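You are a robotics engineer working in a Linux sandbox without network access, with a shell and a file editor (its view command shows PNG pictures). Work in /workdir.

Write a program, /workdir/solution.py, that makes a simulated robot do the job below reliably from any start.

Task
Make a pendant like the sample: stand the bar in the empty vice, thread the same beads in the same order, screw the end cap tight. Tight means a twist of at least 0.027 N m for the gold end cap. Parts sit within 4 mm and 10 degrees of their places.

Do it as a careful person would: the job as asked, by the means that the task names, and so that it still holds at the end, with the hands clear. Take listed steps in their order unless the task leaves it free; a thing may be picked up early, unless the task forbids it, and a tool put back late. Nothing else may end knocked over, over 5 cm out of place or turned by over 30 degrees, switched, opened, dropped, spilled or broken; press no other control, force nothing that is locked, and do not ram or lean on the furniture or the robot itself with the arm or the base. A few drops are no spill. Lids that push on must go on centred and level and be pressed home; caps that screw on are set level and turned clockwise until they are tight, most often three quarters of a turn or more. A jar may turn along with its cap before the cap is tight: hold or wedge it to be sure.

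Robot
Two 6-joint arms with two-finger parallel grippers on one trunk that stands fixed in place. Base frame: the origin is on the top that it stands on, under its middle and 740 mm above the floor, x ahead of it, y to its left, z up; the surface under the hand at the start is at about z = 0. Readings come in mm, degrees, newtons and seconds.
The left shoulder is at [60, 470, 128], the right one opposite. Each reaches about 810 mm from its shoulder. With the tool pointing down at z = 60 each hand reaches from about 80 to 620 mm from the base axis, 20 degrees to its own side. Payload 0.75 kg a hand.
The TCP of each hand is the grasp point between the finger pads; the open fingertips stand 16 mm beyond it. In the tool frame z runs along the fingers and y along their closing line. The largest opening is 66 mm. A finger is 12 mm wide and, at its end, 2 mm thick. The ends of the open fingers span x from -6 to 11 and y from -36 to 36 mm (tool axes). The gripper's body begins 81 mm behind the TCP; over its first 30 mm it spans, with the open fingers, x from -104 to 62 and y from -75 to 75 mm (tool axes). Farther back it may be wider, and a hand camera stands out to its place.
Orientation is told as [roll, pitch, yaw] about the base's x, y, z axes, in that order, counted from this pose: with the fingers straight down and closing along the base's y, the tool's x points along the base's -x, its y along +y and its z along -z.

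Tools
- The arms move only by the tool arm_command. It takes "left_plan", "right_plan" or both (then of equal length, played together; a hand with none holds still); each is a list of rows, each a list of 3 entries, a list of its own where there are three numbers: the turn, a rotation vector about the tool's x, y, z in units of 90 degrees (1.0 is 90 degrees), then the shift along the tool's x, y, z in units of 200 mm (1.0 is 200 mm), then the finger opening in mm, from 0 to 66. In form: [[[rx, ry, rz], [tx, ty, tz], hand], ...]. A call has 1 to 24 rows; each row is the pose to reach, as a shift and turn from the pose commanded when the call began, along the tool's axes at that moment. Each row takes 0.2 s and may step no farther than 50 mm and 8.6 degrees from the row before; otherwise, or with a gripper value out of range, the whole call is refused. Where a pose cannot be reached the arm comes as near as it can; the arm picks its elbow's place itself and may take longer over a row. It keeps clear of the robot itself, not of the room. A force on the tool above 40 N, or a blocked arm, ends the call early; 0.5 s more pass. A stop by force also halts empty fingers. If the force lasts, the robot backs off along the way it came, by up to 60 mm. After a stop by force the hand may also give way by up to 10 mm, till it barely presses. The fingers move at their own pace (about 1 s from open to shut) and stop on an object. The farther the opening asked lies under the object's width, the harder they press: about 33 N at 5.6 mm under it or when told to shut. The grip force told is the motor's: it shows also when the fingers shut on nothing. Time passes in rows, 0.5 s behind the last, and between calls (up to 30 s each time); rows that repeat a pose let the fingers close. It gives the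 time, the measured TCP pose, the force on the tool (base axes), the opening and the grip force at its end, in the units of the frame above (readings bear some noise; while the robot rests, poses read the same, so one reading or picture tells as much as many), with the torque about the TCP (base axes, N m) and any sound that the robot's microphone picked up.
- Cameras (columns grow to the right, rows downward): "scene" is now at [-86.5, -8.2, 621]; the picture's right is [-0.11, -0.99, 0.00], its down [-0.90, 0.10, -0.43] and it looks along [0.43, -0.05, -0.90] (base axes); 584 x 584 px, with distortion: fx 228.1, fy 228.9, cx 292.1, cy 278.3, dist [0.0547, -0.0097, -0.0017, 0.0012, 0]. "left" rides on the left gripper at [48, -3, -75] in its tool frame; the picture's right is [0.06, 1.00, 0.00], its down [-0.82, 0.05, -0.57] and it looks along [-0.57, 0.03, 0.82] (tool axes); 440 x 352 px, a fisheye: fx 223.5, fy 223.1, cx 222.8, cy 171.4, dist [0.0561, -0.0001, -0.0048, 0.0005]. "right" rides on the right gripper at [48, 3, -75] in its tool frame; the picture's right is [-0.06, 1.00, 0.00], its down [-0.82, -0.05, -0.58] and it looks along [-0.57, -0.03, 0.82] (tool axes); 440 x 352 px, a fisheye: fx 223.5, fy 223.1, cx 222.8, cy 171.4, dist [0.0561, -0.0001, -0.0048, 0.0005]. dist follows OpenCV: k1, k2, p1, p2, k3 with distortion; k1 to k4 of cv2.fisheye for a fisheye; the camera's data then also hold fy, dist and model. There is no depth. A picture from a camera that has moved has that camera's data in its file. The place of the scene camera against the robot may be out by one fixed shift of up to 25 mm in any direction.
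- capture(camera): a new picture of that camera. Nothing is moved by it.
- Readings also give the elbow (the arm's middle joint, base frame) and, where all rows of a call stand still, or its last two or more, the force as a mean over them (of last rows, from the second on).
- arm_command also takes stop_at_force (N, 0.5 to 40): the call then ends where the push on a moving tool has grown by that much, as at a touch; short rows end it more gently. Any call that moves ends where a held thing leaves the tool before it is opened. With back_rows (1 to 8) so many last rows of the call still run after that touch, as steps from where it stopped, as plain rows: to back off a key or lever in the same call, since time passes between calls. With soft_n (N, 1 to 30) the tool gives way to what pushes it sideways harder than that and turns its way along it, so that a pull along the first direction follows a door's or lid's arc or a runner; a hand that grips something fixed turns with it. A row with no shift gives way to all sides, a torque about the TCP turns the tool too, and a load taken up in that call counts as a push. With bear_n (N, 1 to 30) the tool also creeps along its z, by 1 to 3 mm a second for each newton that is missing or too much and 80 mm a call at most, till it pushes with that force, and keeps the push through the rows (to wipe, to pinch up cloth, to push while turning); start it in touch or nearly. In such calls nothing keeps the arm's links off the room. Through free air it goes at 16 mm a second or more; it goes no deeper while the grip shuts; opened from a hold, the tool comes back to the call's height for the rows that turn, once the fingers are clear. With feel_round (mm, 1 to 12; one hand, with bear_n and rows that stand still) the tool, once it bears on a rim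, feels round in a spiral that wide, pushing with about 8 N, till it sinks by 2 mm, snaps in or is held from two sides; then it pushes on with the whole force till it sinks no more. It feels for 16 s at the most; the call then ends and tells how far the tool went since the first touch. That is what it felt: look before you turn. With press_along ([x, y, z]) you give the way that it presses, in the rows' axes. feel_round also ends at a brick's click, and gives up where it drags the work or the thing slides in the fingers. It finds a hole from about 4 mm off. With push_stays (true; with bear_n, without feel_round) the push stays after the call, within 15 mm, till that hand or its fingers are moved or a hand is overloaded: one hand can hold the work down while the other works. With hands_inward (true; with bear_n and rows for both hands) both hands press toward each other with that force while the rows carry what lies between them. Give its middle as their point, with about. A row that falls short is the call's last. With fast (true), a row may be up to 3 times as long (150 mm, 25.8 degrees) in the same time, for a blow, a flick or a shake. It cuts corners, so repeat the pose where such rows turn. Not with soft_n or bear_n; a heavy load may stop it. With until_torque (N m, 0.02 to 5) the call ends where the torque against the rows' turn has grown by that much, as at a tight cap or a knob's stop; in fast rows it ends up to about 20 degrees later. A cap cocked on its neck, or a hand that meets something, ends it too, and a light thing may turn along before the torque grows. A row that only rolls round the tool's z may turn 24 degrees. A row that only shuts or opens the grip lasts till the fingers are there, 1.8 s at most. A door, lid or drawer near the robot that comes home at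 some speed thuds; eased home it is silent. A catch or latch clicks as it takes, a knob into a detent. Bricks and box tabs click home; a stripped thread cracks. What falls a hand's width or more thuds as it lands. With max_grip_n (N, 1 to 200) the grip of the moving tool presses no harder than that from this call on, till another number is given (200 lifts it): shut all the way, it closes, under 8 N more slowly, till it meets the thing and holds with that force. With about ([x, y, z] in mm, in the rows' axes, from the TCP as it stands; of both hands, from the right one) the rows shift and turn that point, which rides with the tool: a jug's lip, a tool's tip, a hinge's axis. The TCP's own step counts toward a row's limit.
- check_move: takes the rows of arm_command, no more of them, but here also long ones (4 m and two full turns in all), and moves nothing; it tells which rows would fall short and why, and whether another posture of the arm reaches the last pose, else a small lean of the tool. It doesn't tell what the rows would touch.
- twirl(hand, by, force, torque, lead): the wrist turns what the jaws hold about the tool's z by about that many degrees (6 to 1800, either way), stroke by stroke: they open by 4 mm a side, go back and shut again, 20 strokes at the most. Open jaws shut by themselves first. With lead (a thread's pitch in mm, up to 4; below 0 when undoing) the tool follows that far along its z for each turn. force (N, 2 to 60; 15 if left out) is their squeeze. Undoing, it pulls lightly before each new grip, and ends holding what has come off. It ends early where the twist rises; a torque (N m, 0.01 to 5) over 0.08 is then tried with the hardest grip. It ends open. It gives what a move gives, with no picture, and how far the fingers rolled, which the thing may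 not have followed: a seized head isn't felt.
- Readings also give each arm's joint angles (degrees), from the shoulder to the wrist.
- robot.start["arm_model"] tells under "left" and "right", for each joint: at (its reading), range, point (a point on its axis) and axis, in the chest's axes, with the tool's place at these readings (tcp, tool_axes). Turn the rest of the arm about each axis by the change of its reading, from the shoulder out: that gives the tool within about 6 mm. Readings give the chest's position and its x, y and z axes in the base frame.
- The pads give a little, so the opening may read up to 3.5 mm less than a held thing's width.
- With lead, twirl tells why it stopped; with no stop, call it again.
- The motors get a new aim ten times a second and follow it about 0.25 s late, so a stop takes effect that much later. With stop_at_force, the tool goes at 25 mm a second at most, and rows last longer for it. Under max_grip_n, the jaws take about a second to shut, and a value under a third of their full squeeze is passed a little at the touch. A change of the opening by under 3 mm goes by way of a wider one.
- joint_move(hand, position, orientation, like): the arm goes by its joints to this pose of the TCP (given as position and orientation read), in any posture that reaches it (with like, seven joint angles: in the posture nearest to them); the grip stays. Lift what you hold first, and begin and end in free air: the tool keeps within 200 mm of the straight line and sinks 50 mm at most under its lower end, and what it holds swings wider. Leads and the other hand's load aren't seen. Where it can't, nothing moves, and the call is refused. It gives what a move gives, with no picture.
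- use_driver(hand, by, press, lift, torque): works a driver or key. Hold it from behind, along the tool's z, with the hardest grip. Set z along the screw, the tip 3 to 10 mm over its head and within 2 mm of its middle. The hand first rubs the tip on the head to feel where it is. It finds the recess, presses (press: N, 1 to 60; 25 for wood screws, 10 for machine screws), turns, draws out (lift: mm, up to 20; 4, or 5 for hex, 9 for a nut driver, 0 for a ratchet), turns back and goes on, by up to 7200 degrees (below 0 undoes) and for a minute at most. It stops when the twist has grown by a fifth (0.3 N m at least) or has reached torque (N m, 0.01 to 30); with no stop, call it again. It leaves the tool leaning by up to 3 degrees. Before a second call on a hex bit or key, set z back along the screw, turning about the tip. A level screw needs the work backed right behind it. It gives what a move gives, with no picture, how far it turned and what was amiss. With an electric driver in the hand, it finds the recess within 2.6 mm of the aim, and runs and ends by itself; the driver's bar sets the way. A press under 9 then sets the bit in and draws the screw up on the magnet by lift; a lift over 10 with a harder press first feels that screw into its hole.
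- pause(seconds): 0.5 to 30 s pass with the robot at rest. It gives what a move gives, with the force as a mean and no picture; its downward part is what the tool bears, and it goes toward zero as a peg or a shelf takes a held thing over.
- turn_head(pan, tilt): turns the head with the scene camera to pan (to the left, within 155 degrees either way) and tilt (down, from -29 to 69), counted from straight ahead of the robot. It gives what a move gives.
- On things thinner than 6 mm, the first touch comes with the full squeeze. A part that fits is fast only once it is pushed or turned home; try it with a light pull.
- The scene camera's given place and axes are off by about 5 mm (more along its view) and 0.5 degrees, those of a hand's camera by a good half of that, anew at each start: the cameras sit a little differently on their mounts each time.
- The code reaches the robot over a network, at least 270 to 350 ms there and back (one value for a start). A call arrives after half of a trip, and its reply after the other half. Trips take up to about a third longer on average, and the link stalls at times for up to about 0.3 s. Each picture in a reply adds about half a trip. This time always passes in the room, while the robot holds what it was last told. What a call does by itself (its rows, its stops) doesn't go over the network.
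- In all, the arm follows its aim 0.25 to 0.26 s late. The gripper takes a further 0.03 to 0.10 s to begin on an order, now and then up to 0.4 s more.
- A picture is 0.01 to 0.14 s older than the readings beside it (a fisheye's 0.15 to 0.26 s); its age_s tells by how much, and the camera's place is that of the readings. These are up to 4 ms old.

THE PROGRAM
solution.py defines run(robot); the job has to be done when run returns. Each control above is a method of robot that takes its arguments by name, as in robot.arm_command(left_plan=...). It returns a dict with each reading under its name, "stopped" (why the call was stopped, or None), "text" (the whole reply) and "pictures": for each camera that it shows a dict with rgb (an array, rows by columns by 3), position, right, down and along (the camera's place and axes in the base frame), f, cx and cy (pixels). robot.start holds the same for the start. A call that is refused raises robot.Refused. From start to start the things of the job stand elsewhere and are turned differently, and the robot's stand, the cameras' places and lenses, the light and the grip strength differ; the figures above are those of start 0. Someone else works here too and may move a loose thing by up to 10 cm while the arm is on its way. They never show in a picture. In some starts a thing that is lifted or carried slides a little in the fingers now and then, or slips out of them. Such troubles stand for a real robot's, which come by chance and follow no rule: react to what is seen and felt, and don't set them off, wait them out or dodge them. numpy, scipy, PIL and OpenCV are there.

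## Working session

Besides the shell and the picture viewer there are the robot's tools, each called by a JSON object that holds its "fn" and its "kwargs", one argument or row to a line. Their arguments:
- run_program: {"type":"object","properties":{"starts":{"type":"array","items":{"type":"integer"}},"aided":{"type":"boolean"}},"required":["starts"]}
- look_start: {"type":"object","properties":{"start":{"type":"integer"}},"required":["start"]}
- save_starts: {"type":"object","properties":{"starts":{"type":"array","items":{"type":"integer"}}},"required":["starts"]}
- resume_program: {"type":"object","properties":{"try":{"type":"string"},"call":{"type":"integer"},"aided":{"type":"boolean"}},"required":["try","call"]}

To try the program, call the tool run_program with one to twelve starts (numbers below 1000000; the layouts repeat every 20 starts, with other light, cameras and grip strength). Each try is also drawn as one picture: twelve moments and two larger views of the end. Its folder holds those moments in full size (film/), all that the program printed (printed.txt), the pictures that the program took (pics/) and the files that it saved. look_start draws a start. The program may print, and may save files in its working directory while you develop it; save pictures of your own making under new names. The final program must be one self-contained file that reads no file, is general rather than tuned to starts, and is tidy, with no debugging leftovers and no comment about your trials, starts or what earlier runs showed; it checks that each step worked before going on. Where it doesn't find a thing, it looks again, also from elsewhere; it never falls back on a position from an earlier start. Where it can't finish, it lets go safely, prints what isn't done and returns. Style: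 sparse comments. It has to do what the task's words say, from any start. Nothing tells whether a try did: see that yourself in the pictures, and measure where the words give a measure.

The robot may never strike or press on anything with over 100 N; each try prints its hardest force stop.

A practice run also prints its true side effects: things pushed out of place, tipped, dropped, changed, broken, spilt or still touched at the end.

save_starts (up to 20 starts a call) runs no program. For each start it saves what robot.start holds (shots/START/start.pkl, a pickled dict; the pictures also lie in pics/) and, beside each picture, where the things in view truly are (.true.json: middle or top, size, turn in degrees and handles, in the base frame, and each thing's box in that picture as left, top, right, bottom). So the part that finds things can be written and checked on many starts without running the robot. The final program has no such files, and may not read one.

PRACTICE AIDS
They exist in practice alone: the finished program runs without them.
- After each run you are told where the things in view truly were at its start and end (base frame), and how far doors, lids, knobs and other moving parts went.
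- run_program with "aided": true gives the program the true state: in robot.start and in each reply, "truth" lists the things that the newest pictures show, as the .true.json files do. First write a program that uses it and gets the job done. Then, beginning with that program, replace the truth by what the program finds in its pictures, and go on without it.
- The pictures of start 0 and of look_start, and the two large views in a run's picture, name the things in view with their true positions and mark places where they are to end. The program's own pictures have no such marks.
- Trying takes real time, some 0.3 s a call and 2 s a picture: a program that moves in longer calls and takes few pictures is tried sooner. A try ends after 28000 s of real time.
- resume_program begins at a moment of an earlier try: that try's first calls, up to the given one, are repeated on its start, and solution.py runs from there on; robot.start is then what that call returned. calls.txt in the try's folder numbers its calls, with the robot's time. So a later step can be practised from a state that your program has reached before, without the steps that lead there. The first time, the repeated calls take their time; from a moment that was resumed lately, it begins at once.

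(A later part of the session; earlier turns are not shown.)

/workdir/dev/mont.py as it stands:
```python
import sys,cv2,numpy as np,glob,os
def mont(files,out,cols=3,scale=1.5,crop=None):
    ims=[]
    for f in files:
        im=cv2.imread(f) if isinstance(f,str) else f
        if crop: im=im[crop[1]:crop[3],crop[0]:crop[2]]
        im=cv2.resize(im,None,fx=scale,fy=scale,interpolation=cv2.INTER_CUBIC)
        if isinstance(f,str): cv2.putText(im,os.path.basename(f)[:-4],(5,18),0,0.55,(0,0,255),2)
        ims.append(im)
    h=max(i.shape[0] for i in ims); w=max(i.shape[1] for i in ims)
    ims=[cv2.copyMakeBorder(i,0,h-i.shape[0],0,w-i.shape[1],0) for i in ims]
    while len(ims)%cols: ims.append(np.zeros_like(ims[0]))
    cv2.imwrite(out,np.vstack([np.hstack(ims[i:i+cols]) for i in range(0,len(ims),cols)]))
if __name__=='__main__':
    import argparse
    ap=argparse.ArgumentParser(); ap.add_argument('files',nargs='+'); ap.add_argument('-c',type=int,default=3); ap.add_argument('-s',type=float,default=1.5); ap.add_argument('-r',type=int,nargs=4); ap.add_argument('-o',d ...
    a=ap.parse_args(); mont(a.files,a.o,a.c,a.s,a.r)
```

```bash
cd /workdir && sed -n 400,700p src/g_job.py; cat tmp/main.py; cat dev/exp.py; cat dev/off.py; cat dev/show.py; cat dev/ed.py; ls dev runs | head -150
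```

```text
        fits = []
        for level in (0.0, BOARD_Z):
            guess = at_height(part.middle, level + height / 2)
            if site.board.beyond(guess) * (1 if level else -1) < 8:
                fits.append(climb(lambda middles: np.mean([part_score(view, part.kind, middles) for view in views], 0),
                                  guess, 7, 0.5))
        part.middle = max(fits, key=lambda fit: fit[1])[0]
        self.scores = [part_score(view, part.kind, part.middle[None])[0] for view in views]
        return min(self.scores) > 0.5

    def pick(self, arm, part, R):
        grasp = self.part_grasp(part, R)
        self.go(arm, raised(grasp, 16), PART_OPENING, beside=[part], hold=0)
        arm.move(*grasp, step=4)
        arm.steer(at_height(grasp[0] + R @ TIPS, arm.point(TIPS)[2]), TIPS, 0.9)
        arm.grip(0)
        self.load = Load(arm, part.kind, part.middle, rot_z(yaw_of(R)), arm.pose)
        arm.move(*raised(arm.pose, 20), step=5)
        return self.load

    def ferry(self, load):
        """Set a part down where it can be taken upright for threading."""
        site, arm = self.site, load.arm
        points, options = obstacles(site), []
        radius, height = shape_of(load.kind)
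        for spot in grid(180, 20) + [260, 0, 0]:
            spot[2] = site.board.level(spot) + height / 2
            room = min(norm(points[:, :2] - spot[:2]).min(), abs(site.board.beyond(spot)) + 10, norm(spot[:2] - site.vice[:2]) - 30)
            if room > 20 and any(worker.can_reach(*pose_with(TIPS, spot, tool_axes(heading(spot - worker.shoulder))), 35)
                                 for worker in self.stations):
                for turn in (0, 45, -45):
                    axes = rot_z(heading(spot - arm.shoulder) + turn)
                    cost = awkwardness(arm, [load.pose(spot, axes)], PART_OPENING, points)
                    options.append((cost + max(0, 45 - room), (spot, axes)))
        spot, axes = cheapest(options, "hand a part over")
        self.go(arm, load.pose(spot + UP * 14, axes), hold=0)
        load.check()
        arm.move(*load.pose(spot - UP * 0.7, axes), step=3)
        self.release(PART_OPENING)
        site.parts.insert(0, Part(load.kind, at_height(load.where(), spot[2]), 100.0))
        arm.move(*raised(arm.pose, 20), step=5, hold=0)

    def seek_parts(self, kind):
        """Look for a part of this kind: about where one was last, then all over the table."""
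        site = self.site
        for place in self.lost_at[::-1][:2] + [None]:
            if place is None:
                views = self.look_all_over()
            else:
                views = self.look_about(self.nearer_arm(place), place)
            for view in views:
                view.spots = small_things(view)
            for part in site.gather_spots(views):
                if part.strength > 6 * len(views) ** 0.7 + 10:
                    site.parts = [old for old in site.parts if norm(old.middle - part.middle) > 9] + [part]
            if any(part.kind == kind for part in site.parts):
                return
        raise Trouble(f"no {kind} part is to be found")

    def look_all_over(self):
        views = []
        for arm in self.arms:
            for pose in SURVEY:
                self.go(arm, mirrored(arm, *pose), OPEN)
                views.append(arm.look())
        return views

    def fetch(self, kind):
        """Get a part of this kind, upright, into a hand that reaches the rod."""
        site = self.site
        for _ in range(10):
            if not any(part.kind == kind for part in site.parts):
                self.seek_parts(kind)
            part = next(part for part in site.parts if part.kind == kind)
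            arm, R = self.plan_grasp(part)
            load = self.pick(arm, part, R) if self.examine(arm, part, R) else None
            site.parts.remove(part)
            if load is None or not load.held():
                self.lost_at.append(part.middle)
            elif arm in self.stations and R[2, 2] < -0.999:
                return load
            else:
                self.ferry(load)
        raise Trouble(f"the {kind} part cannot be picked up")

    def see_load(self, load, views):
        """Bring the held part's place in the fingers up to date."""
        def score(points):
            return np.mean([part_score(view, load.kind, view.tool[0] + points @ view.tool[1].T,
                                       view.tool[1] @ load.axes[:, 2]) for view in views], axis=0)

        load.point, sureness = climb(lambda points: score(points) - 0.1 * points[:, 1] ** 2, load.point * [1, 0, 1], 4, 0.4)
        return sureness

    def enter(self, load):
        """Get the rod's tip into the hole of the held part, by light pecks, looking anew before each."""
        arm, R = load.arm, self.stations[load.arm][1]
        axes, level = R @ load.axes, rot_z(yaw_of(R))
        foot = -UP * shape_of(load.kind)[1] / 2
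        knack = self.knacks[arm]
        knack.loosen()
        self.see_vice(arm, yaws=[yaw_of(R)])
        for _ in range(16):
            views = self.rod_views(arm)
            load.check()
            self.see_load(load, views)
            tip = self.find_tip(views)[0]
            hole, target = load.point + load.axes @ foot, tip + level[:, :2] @ knack.best()
            arm.move(*load.pose(target + UP * 14, axes, foot), step=7, hold=0)
            arm.move(*load.pose(target + UP * 7, axes, foot), step=3)
            arm.steer(target, hole, 0.35)
            arm.swing(hole, tip[2] + 3)
            arm.steer(target, hole, 0.35)
            arm.swing(hole, tip[2] - 2)
            offset = (level.T @ (arm.point(hole) - tip))[:2]
            for depth in (4.5, 7):
                arm.swing(hole, tip[2] - depth)
            went_in = self.cap_has_caught(load) if load.kind == "gold" else tip[2] - arm.point(hole)[2] > 3.6
            knack.learn(offset, went_in)
            if went_in:
                return axes
            arm.swing(hole, tip[2] + 10)
        raise Mishap(f"the {load.kind} part does not go onto the rod")

    def thread(self, kind):
        load = self.fetch(kind)
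        arm, axes = load.arm, self.enter(load)
        seat = self.rod_foot() + UP * (stack_top(self.stack) + shape_of(kind)[1] / 2)
        arm.move(*load.pose(seat + UP * 2, axes), step=4)
        self.release(PART_OPENING)
        self.rise(arm)

    def rise(self, arm):
        """Straight up, till the fingertips are well over the rod."""
        arm.move(*raised(arm.pose, max(5.0, self.rod_foot()[2] + BAR + 22 - arm.point(TIPS)[2])), step=8)
        arm.regain_aim()

    def is_threaded(self, kind):
        arm = self.busy if self.busy in self.stations else next(iter(self.stations))
        views = self.rod_views(arm)
        bead, fit = self.top_bead(views, self.stack + [kind])
        self.debug = fit, top_colour(views, bead), bead.middle - self.site.vice[:3]
        return fit > 0.6 and top_colour(views, bead) == kind

    # the cap

    def cap_has_caught(self, load):
        """Lift the cap a little and sway it: if it has caught the thread, the beads go with it."""
        arm, pressed = load.arm, load.where()
        arm.swing(load.point, pressed[2] + 4.5)
        middle, (ahead, aside) = load.where(), rot_z(yaw_of(arm.pose[1])).T[:2]
        views, places = [], []
        for side in (-1, 1):
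            arm.steer(middle + side * 2.5 * aside, load.point)
            views.append(arm.look())
            places.append(load.where())
        arm.steer(middle, load.point)
        turns = np.radians(np.arange(-80, 81, 10))[:, None]
        girth = DRUM[0] * (np.cos(turns) * ahead + np.sin(turns) * aside)
        patch = np.concatenate([middle + girth - UP * below for below in np.arange(20, 45.0)])
        self.debug = share_followed(views, patch, places[1] - places[0]), places[1] - places[0], middle - pressed
        if share_followed(views, patch, places[1] - places[0]) < 0.33:
            return False
        arm.swing(load.point, pressed[2] + 1)
        return True

    def roll_range(self, arm):
        """The least and greatest reading of the last joint between which the hand can turn freely here."""
        points, ends = obstacles(self.site, "bar", "vice"), []
        for way in (-10, 10):
            q = arm.q.copy()
            while abs(q[5] + way) < ROLL_LIMIT - 10 and hand_gap(
                    arm.true_pose(q + np.eye(6)[5] * way), PART_OPENING, points) > 8:
                q[5] += way
            ends.append(q[5])
        return ends

    def grip_cap(self, arm, roll):
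        """Take a new hold of the cap, with the last joint at `roll`, and bring the pendant upright."""
        upright = self.rod_foot() + UP * (stack_top(self.stack) + CAP[1] / 2 + 1)
        local = np.array([1.5, 0, TIP_Z - CAP[1] / 2 + 2])
        self.release(PART_OPENING)
        arm.roll(roll - arm.q[5])
        arm.regain_aim()
        arm.move(*pose_with(local, upright, tool_axes(yaw_of(arm.pose[1]))), step=3)
        arm.swing(local, upright[2])
        view = arm.look()
        cap, fit = climb(lambda middles: part_score(view, "gold", middles), upright, 7, 0.5)
        self.debug = fit, cap - upright
        if fit < 0.4:
            raise Mishap("the cap is not on the rod")
        ahead = flat_dir(yaw_of(arm.pose[1]))
        arm.steer(upright + ahead * (ahead @ (cap - upright)), local)
        arm.grip(0, max_grip_n=CAP_GRIP)
        arm.steer(upright, local * [0, 0, 1])

    def screw(self, arm):
        """Turn the cap till its twist, read against that of the idle hand, shows it tight."""
        low, high = self.roll_range(arm)
        self.release(PART_OPENING)
        arm.roll(low + 5 - arm.q[5])
        arm.roll(3)
        idle = np.mean([arm.roll(1.5) for _ in range(30)])
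        turned = 0.0
        while turned < 2700:
            self.grip_cap(arm, low)
            while arm.q[5] < high - 20:
                twists = [arm.roll(20) - idle]
                while len(twists) < 17 and np.mean(twists) > TIGHT - 0.003:
                    twists.append(arm.roll(1.2) - idle)
                self.debug = turned + arm.q[5] - low, idle, twists
                if len(twists) == 17 and np.mean(twists[1:]) > TIGHT + TWIST_MARGIN:
                    return np.mean(twists[1:])
            turned += arm.q[5] - low
        raise Trouble("the cap does not come tight")

    def close(self):
        load = self.fetch("gold")
        self.enter(load)
        twist = self.screw(load.arm)
        self.release(PART_OPENING)
        self.rise(load.arm)
        return twist

    def recover(self):
        """After a mishap: put down what is still held, or note where it was lost, and get the hand clear."""
        arm, load = self.busy, self.load
        if load and load.held():
            self.rise(arm)
            self.ferry(load)
        else:
            self.lost_at.append(arm.point(TIPS))
            self.release(PART_OPENING)
            self.rise(arm)

    def run(self):
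        site = self.site
        for arm in self.arms:
            arm.regain_aim()
        site.look_round(SURVEY)
        self.busy = self.arms[1]
        site.survey()
        order = self.read_sample()
        print("The sample, from the vice up:", ", ".join(order))
        self.level_vice()
        self.set_bar(self.take_bar())
        self.plan_stations()
        if self.find_tip(self.rod_views(self.busy if self.busy in self.stations else next(iter(self.stations))))[1] < 0.4:
            raise Trouble("the bar does not stand in the vice")
        for kind in order:
            for _ in range(4):
                try:
                    self.thread(kind)
                except Mishap as mishap:
                    print("Not yet:", mishap)
                    self.recover()
                if self.is_threaded(kind):
                    break
            else:
                raise Trouble(f"the {kind} bead is not on the rod")
            self.stack.append(kind)
        twist = self.close()
        self.park(self.busy)
        print(f"Done: the cap took a twist of {twist:.3f} N m.")
import builtins
_out = open("out.txt", "w")
def print(*a): builtins.print(*a, file=_out, flush=True); (str(a[0]).startswith(("FAILED", "Not ", "Done")) and builtins.print(*a))
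def tr(name): return " ".join(t[t.index("["):] for t in true(name))
@after(Job, "__init__")
def _(j, r, *a): STATE["job"] = j
@after(Job, "plan_bar")
def _(j, r): print("bar plan", r[0].side, round(wrap(yaw_of(r[1]) - j.site.holder[3])), "lean", round(np.degrees(np.arccos(-r[1][2, 2]))))
@after(Job, "see_vice")
def _(j, r, *a, **k):
    if "level" in where() or "set_bar" in where(): print("vice", len(LOG), j.site.vice, tr("bead vice"))
@after(Job, "examine")
def _(j, r, arm, part, R): print("examine", len(LOG), arm.side[0], part.kind, part.middle.round(1), np.array(j.scores), tr(part.kind)); note("examine", kind=part.kind, middle=part.middle.copy())
@after(Job, "find_tip")
def _(j, r, *a):
    STATE["tip"] = r; note("rod", tip=r[0], vice=j.site.vice.copy(), stack=list(j.stack))
    if not where(): print("  rod", len(LOG), r[0] - j.site.vice[:3], round(r[1], 2), tr("pendant"))
@after(Job, "see_load")
def _(j, r, load, views): STATE["load"] = load, r; note("load", kind=load.kind, point=load.point.copy(), axes=load.axes)
@after(Bar, "see")
def _(bar, r, views): STATE["bar"] = bar; print("  bar seen", len(LOG), bar.point, round(np.degrees(np.arcsin(-bar.axes[0, 2])), 1), tr("pendant"))
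@after(Arm, "grip")
def _(arm, r, opening, **k):
    if not opening: print("  grip", where(), arm.width, arm.reply[arm.side + "_grasp_force"])
@after(Arm, "follow")
def _(arm, r, *a, **k):
    j = STATE["job"]
    if where().endswith("set_bar") and "bar" in STATE:
        e = min((rot_z(j.site.vice[3]).T @ (STATE["bar"].where(s * CORNER) - j.site.vice[:3]) for s in (1, -1)), key=lambda e: e[2])
        if e[2] < 1: print("  bar", e)
@after(Knack, "learn")
def _(k, r, offset, went):
    j = STATE["job"]; load, fit = STATE["load"]; tip, sure = STATE["tip"]
    print("  peck", len(LOG), offset.round(1), "IN " if went else "out", round(tip[2] - load.where(-UP * shape_of(load.kind)[1] / 2)[2], 1), "rod", (tip - j.site.vice[:3]).round(1), round(sure, 1), "load", load.point.round(1), round(fit, 1))
@after(Job, "cap_has_caught")
def _(j, r, load): print("  caught", r, *j.debug, tr("gold"))
@after(Job, "is_threaded")
def _(j, r, kind): print("  threaded", r, round(j.debug[0], 2), j.debug[1], j.debug[2].round(1), tr(kind)); note("threaded", kind=kind, vice=j.site.vice.copy(), stack=list(j.stack))
@after(Job, "grip_cap")
def _(j, r, arm, roll): print("  stroke", STATE["calls"], round(roll), round(j.debug[0], 1), j.debug[1].round(1), tr("gold"), tr("bead vice"))
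@after(Job, "screw")
def _(j, r, arm): arm.look(); print("  screwed", round(j.debug[0]), round(j.debug[1], 3), np.array(j.debug[2]), tr("gold"), tr("bead vice"))
@after(Job, "plan_stations")
def _(j, r): print("stations", {a.side: (round(c), round(yaw_of(R))) for a, (c, R) in j.stations.items()})
@after(Job, "seek_parts")
def _(j, r, kind): print("sought", kind, [(p.kind, int(p.strength), p.middle.round().tolist()) for p in j.site.parts])


import pickle, sys, traceback, time
np.set_printoptions(precision=2, suppress=True, linewidth=200)
LOG = []; TRUTH = {}; STATE = {}
def conv(c):
    m = STATE.get("m", (1, 0)); z = (c[0] + 1j * c[1]) * m[0] + m[1]
    return np.array([z.real, z.imag, c[2]])
def true(name):
    return [f"{t['name'][:14]} {np.round(conv(t['centre']), 0).astype(int)} y{t['yaw']:.0f} t{t['tilt']}" for t in STATE.get("last", []) if t["name"].startswith(name)]
class Spy:
    def __init__(s, robot): s.robot = robot
    def __getattr__(s, n):
        f = getattr(s.robot, n)
        if not callable(f) or isinstance(f, type): return f
        def g(**k):
            r = f(**k); STATE["calls"] = STATE.get("calls", 0) + 1; STATE["t"] = r.get("t", STATE.get("t"))
            if n == "capture":
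                STATE["last"] = r.get("truth", [])
                if "m" not in STATE:
                    for t in STATE["last"]: TRUTH[(t["name"], tuple(np.round(np.array(t["centre"]) / 30)))] = t
            extra = [l for l in r["text"].split("\n") if ("sound" in l or "heard" in l or "reach" in l or "short" in l)]
            if r.get("stopped") or extra: print("  !!", STATE["calls"], n, r.get("stopped"), extra, where())
            return r
        return g
def where():
    return "/".join(f.name for f in traceback.extract_stack() if hasattr(Job, f.name) and f.name not in ("run", "go", "look_at", "__init__"))
_look = Arm.look
def look(self):
    v = _look(self); LOG.append((where() or "survey", self.side, v.rgb, v.q, v.width, STATE.get("last", []), STATE["calls"])); v.index = len(LOG) - 1
    return v
Arm.look = look
def after(cls, name):
    def deco(hook):
        f = getattr(cls, name)
        def g(self, *a, **k):
            r = f(self, *a, **k); hook(self, r, *a, **k); return r
        g.__name__ = name; setattr(cls, name, g)
    return deco
@after(Site, "survey")
def _(site, r):
    C = np.array([t["centre"] for t in TRUTH.values() if t["name"].endswith("bead")])
    if len(C):
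        P = np.array([p.middle for p in site.parts if p.kind != "gold"][:7]); Q = C[[norm(C - p).argmin() for p in P]]
        a, b = Q[:, 0] + 1j * Q[:, 1], P[:, 0] + 1j * P[:, 1]
        STATE["m"] = np.linalg.lstsq(np.c_[a, np.ones(len(a))], b, rcond=None)[0]
    else: STATE["m"] = (1, 0)
    print("parts", [(p.kind, int(p.strength)) for p in site.parts], "vice", site.vice)
def save(job):
    pickle.dump(dict(log=LOG, notes=STATE.get("notes"), cal=[(a.offsets, a.flex, a.cam_pos, a.cam_R, a.white) for a in job.arms], m=STATE.get("m"), start=job.robot.start,
                     board=(job.site.board.middle, job.site.board.yaw)), open("log.pkl", "wb"))
def note(what, **k): STATE.setdefault("notes", []).append(dict(what=what, pic=len(LOG), **k))
def run(robot):
    job = Job(Spy(robot))
    try: job.run()
    except Trouble: print("FAILED", [f.name for f in traceback.extract_tb(sys.exc_info()[2]) if f.name != "g"], repr(sys.exc_info()[1]))
    finally: save(job)
import builtins
_out = open("out.txt", "w")
def print(*a): builtins.print(*a, file=_out, flush=True); (str(a[0]).startswith(("FAILED", "The ", "Not ", "Done")) and builtins.print(*a))
import sys,pickle,glob,numpy as np,cv2
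sys.path.insert(0,'/workdir/dev')
np.set_printoptions(precision=2,suppress=True,linewidth=200)
for f in sorted(glob.glob('/workdir/src/*.py')): exec(compile(open(f).read(),f,'exec'))
from mont import mont
class FakeRobot:
    def __init__(s,start): s.start=start
def arms_of(st):
    r=FakeRobot(pickle.load(open(f'/workdir/shots/{st}/start.pkl','rb'))); return {s:Arm(r,s) for s in ('left','right')},r
from truth import truth_of
def survey_of(st):
    d=glob.glob(f'/workdir/runs/'+('009' if st<10 else '010')+f'_start{st}')[0]
    start,log,last=pickle.load(open(d+'/log.pkl','rb'))
    r=FakeRobot(start); arms={s:Arm(r,s) for s in ('left','right')}
    views=[]; T={}
    for side,reply,pic,truth in log:
        arms[side].read(reply); views.append(arms[side].view_of(pic))
        for t in truth: T[(t['name'],tuple(t['centre']))]=t
    return arms,views,list(T.values())
def lab_of(run):
    D=pickle.load(open(f'/workdir/runs/{run}/log.pkl','rb'))
    r=FakeRobot(D['start']); arms={s:Arm(r,s) for s in ('left','right')}
    for a,c in zip(arms.values(),D['cal']): a.offsets,a.flex,a.cam_pos,a.cam_R,a.white=c
    views=[]
    for tag,side,rgb,q,w,truth,qs in D['log']:
        v=View(D['start']['pictures'][side]); v.rgb=rgb; v.arm,v.q,v.width,v.tag,v.truth=arms[side],q,w,tag,truth
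        views.append(arms[side].place_view(v))
    def conv(c):
        z=(c[0]+1j*c[1])*D['m'][0]+D['m'][1]; return np.array([z.real,z.imag,c[2]])
    return arms,views,conv
def overlay(v,uvs,centre,half=50,s=4,cols=((0,0,255),(0,255,0),(255,0,0),(0,255,255),(255,0,255)),text=None):
    c=np.round(centre).astype(int); pad=cv2.copyMakeBorder(np.ascontiguousarray(v.rgb[...,::-1]),300,300,300,300,0)
    c=np.clip(c,-200,600)
    im=cv2.resize(pad[c[1]+300-half:c[1]+300+half,c[0]+300-half:c[0]+300+half],None,fx=s,fy=s,interpolation=cv2.INTER_CUBIC)
    for uv,col in zip(uvs,cols*5):
        for p in np.reshape(uv,(-1,2)):
            if np.isfinite(p).all(): cv2.circle(im,tuple(np.round((p-c+half+.5)*s-.5).astype(int).tolist()),1,col,-1)
    if text: cv2.putText(im,text,(3,14),0,.45,(0,0,255),1,cv2.LINE_AA)
    return im
def true_job(st):
    T=pickle.load(open('/workdir/tmp/truths.pkl','rb'))[st]; r=FakeRobot(pickle.load(open(f'/workdir/shots/{st}/start.pkl','rb'))); j=Job(r); s=j.site
    get=lambda n:[t for t in T if t['name'].startswith(n)][0]
    b=get('beading'); s.board=Board(at_height(b['centre'],BOARD_Z),b['yaw'])
    v=get('bead vice'); s.vice=np.r_[v['centre'][:2],s.board.level(np.array(v['centre']))+VICE_TOP,v['yaw'],0,0]
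    if v['tilt']>3:
        c=np.array(v['centre'],float); s.vice[:3]=at_height(c+s.board.outward(c)*(VICE_RADIUS+6-s.board.beyond(c)),VICE_TOP)
    h=get('pendant bar'); s.holder=np.r_[h['centre'][:2],HOLDER_TOP,h['yaw']]
    s.sample=at_height(get('sample')['centre'],BOARD_Z+VICE_TOP)
    s.parts=[Part(t['name'].split()[0],np.array(t['centre'],float),100) for t in T if t['name'].endswith(('bead','cap'))]
    return j
import sys,pickle,cv2,numpy as np,argparse
sys.path.insert(0,'/workdir/dev')
from mont import mont
ap=argparse.ArgumentParser(); ap.add_argument('run'); ap.add_argument('-t',nargs='*'); ap.add_argument('-a'); ap.add_argument('-c',type=int,default=4); ap.add_argument('-s',type=float,default=1); ap.add_argument('-r',type=int,nargs=4); ap.add_argument('-i',type=int,nargs=2)
a=ap.parse_args()
log=pickle.load(open(f'/workdir/runs/{a.run}/log.pkl','rb'))['log']
ims=[]
for k,e in enumerate(log):
    if a.t and not any(t in e[0] for t in a.t): continue
    if a.a and e[1]!=a.a: continue
    if a.i and not a.i[0]<=k<a.i[1]: continue
    im=np.ascontiguousarray(e[2][...,::-1])
    if a.r: im=im[a.r[1]:a.r[3],a.r[0]:a.r[2]]
    im=cv2.resize(im,None,fx=a.s,fy=a.s,interpolation=cv2.INTER_CUBIC)
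    cv2.putText(im,f'{k} {e[0]} {e[1][0]}',(4,16),0,.55,(0,0,255),2); ims.append(im)
mont(ims,'/workdir/tmp/m.png',a.c,1)
def rep(path, old, new):
    s=open(path).read(); assert s.count(old)==1,(path,old,s.count(old)); open(path,'w').write(s.replace(old,new))
def between(path,a,b,new):
    s=open(path).read(); i=s.index(a); j=s.index(b,i) if b else len(s); open(path,'w').write(s[:i]+new+s[j:])
A,B,C,D,E,F,G=['/workdir/src/'+n+'.py' for n in 'a_core b_arm c_see d_survey e_vice f_plan g_job'.split()]
M='/workdir/tmp/main.py'
dev:
base0.py
cam.py
ed.py
exp.py
kin.py
mk.sh
mont.py
off.py
plot.py
show.py
truth.py

runs:
002_start1
003_start0
004_start1
004_start6
005_start10
005_start12
005_start2
006_start0
006_start1
006_start12
006_start6
007_start1
007_start6
008_start1
009_start0
009_start1
009_start2
009_start3
009_start4
009_start5
009_start6
009_start7
009_start8
009_start9
010_start10
010_start11
010_start12
010_start13
010_start14
010_start15
010_start16
010_start17
010_start18
010_start19
011_start8
012_start1
012_start6
013_start1
014_start8
015_start8
016_start8
017_start10
017_start12
017_start15
017_start2
017_start3
018_start1
018_start6
019_start12
019_start5
019_start8
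020_start12
020_start5
020_start8
021_start12
021_start5
021_start8
022_start12
022_start3
022_start5
022_start8
023_start12
024_start12
025_start12
026_start1
026_start12
026_start8
026_start9
027_start20
027_start21
027_start24
027_start26
027_start29
027_start30
027_start33
027_start36
```

```bash
cd /workdir && ls runs/027_start21 runs/027_start21/film | head -40; for s in 20 21 24 26 29 33; do echo == $s; grep -n "bar" runs/027_start$s/out.txt | head -30; done
```

```text
runs/027_start21:
calls.txt
film
film.png
log.pkl
out.txt
pics
printed.txt
solution.py

runs/027_start21/film:
00_0s.png
01_27s.png
02_42s.png
03_64s.png
04_106s.png
05_123s.png
06_146s.png
07_169s.png
08_203s.png
09_241s.png
10_272s.png
11_320s.png
== 20
4:bar plan right 0 lean 0
5:  grip take_bar 1.5 32.4
7:  bar seen 21 [ 3.1   0.4  39.89] -0.8 [ 175 -144   90] y7 t12
8:  bar [ 5.21 -0.09 -2.17]
9:  bar [ 6.9   0.6  -4.47]
10:  bar [ -7.85   0.61 -12.01]
== 21
4:bar plan left -180 lean 28
5:  grip take_bar 1.9 21.1
7:  bar seen 21 [16.54  0.   36.15] 29.3 [ 179 -176   77] y-88 t12
8:  bar seen 22 [22.82 -0.4  32.62] 41.8 [ 180 -177   72] y-88 t13
9:  bar [ 5.83  1.99 -1.36]
10:  bar [ 5.09  1.29 -1.45]
11:  bar [3.22 1.   0.17]
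12:  bar [4.01 1.53 0.25]
13:  bar seen 23 [19.1   0.   33.27] 36.0 [ 178 -177   72] y-87 t25
14:  bar [4.62 1.45 0.45]
15:  bar seen 24 [27.48  0.4  27.8 ] 53.4 [ 178 -177   69] y-88 t19
16:  bar [ 4.22  0.2  -1.46]
17:  bar [ 3.6  -0.82 -1.66]
18:  bar [ 4.27 -1.52 -0.86]
19:  bar seen 25 [26.49  0.4  19.08] 66.5 [ 181 -173   69] y-88 t37
20:  bar seen 26 [32.61  0.   21.31] 67.1 [ 179 -173   61] y-89 t50
21:  bar [ 5.    2.18 -0.25]
22:  bar [ 4.79  2.23 -2.6 ]
23:  bar [ 6.72  1.91 -1.73]
24:  bar [-10.23   0.97  -4.76]
25:  bar [-9.86  1.2  -0.96]
26:  bar seen 27 [29.83  0.   22.74] 62.9 [ 179 -171   72] y-89 t56
27:  bar [ 4.87  0.16 -3.8 ]
28:  bar [ 7.93  0.05 -5.47]
29:  bar [-9.65 -1.84 -6.12]
30:  bar [-10.13  -2.5   -0.91]
31:  bar seen 28 [29.37  0.   24.75] 59.5 [ 180 -172   70] y-89 t60
32:  bar [ 5.76 -0.78 -5.36]
33:  bar [ 8.62  0.06 -7.24]
34:  bar [-8.66  1.   -8.42]
== 24
6:bar plan left 0 lean 0
7:  grip take_bar 1.7 28.5
9:  bar seen 22 [ 3.65  0.   40.23] 0.1 [282 101  80] y103 t12
10:  bar [-5.29  0.33 -2.71]
11:  bar [-6.92 -0.53 -3.97]
12:  bar [  6.94  -0.31 -13.36]
== 26
4:bar plan right 0 lean 0
5:  grip take_bar 1.7 30.3
7:  bar seen 21 [ 3.76  0.8  41.2 ] 0.5 [ 100 -218   75] y-15 t12
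8:  bar seen 22 [ 3.78  0.   42.7 ] 0.5 [ 102 -216   81] y17 t9
9:  bar [-4.49  0.41 -0.72]
10:  bar [-5.11  2.15 -1.  ]
11:  bar seen 23 [ 4.98 -0.8  42.69] 2.6 [ 101 -216   81] y24 t9
12:  bar [-5.09  0.52 -0.98]
13:  bar [-5.43  1.4  -1.06]
14:  bar seen 24 [14.68  0.8  44.76] 17.3 [ 102 -217   81] y37 t5
15:  bar [-5.12  1.08 -4.21]
16:  bar [-7.29  0.65 -4.73]
17:  bar [  9.74   2.33 -11.65]
20:FAILED ['run', 'run'] Trouble('the bar does not stand in the vice')
== 29
4:bar plan right -140 lean 35
5:  grip take_bar 1.5 33.1
7:  bar seen 26 [15.63  0.4  37.9 ] 26.6 [  66 -187   75] y130 t11
8:  bar [-4.47 -0.85 -1.62]
9:  bar [-5.17 -0.31 -2.01]
10:  bar [-6.48 -0.11 -3.35]
11:  bar [  8.1    0.46 -10.3 ]
== 33
6:bar plan right 0 lean 0
7:  grip take_bar 1.6 33.1
9:  bar seen 23 [ 4.01  0.4  39.56] 1.9 [153 -67  79] y110 t12
10:  bar [ 5.82 -0.25  0.78]
11:  bar [ 5.91 -0.72 -0.35]
12:  bar [ 6.35 -1.29 -0.35]
13:  bar seen 24 [ 3.64  0.8  40.58] 1.2 [154 -68  77] y110 t10
14:  bar [ 5.56 -0.62 -1.4 ]
15:  bar [ 5.68 -0.83 -1.37]
16:  bar seen 25 [ 2.45  0.4  40.6 ] -0.8 [155 -67  79] y110 t11
17:  bar [ 5.17  0.41 -1.29]
18:  bar [ 5.67  0.06 -1.33]
19:  bar seen 26 [ 3.67  0.4  39.12] 1.3 [154 -68  78] y110 t13
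20:  bar [4.49 0.17 0.49]
21:  bar [ 6.06 -1.07  0.14]
22:  bar [ 6.35 -1.52  0.18]
23:  bar seen 27 [ 2.5   0.8  40.65] -0.7 [154 -67  77] y110 t11
24:  bar [ 5.8  -0.58 -1.47]
25:  bar [ 6.   -0.81 -1.39]
26:  bar seen 28 [ 3.72  0.4  39.16] 1.4 [154 -67  78] y110 t13
27:  bar [4.31 2.22 0.45]
28:  bar [ 5.76  0.61 -0.31]
29:  bar [ 6.34  0.33 -0.17]
30:  bar seen 29 [ 3.74  0.8  40.16] 1.4 [155 -68  78] y110 t11
31:  bar [ 4.98 -0.94 -0.95]
32:  bar [ 5.81 -2.02 -0.83]
33:  bar seen 30 [ 2.55  0.8  40.19] -0.7 [155 -67  78] y110 t11
34:  bar [ 5.26  1.02 -0.83]
35:  bar [ 6.01  0.12 -0.82]
36:  bar seen 31 [ 3.36  0.8  39.2 ] 0.8 [155 -67  78] y110 t13
```

View /workdir/start0/pics/000_scene.png

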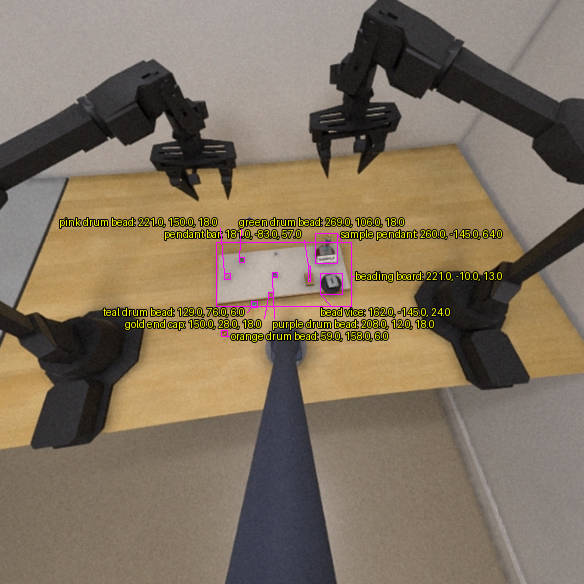

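```bash
cd /workdir && python3 dev/show.py 027_start33 -i 20 26 -c 3 -s 1.2
```

```text
(no output)
```

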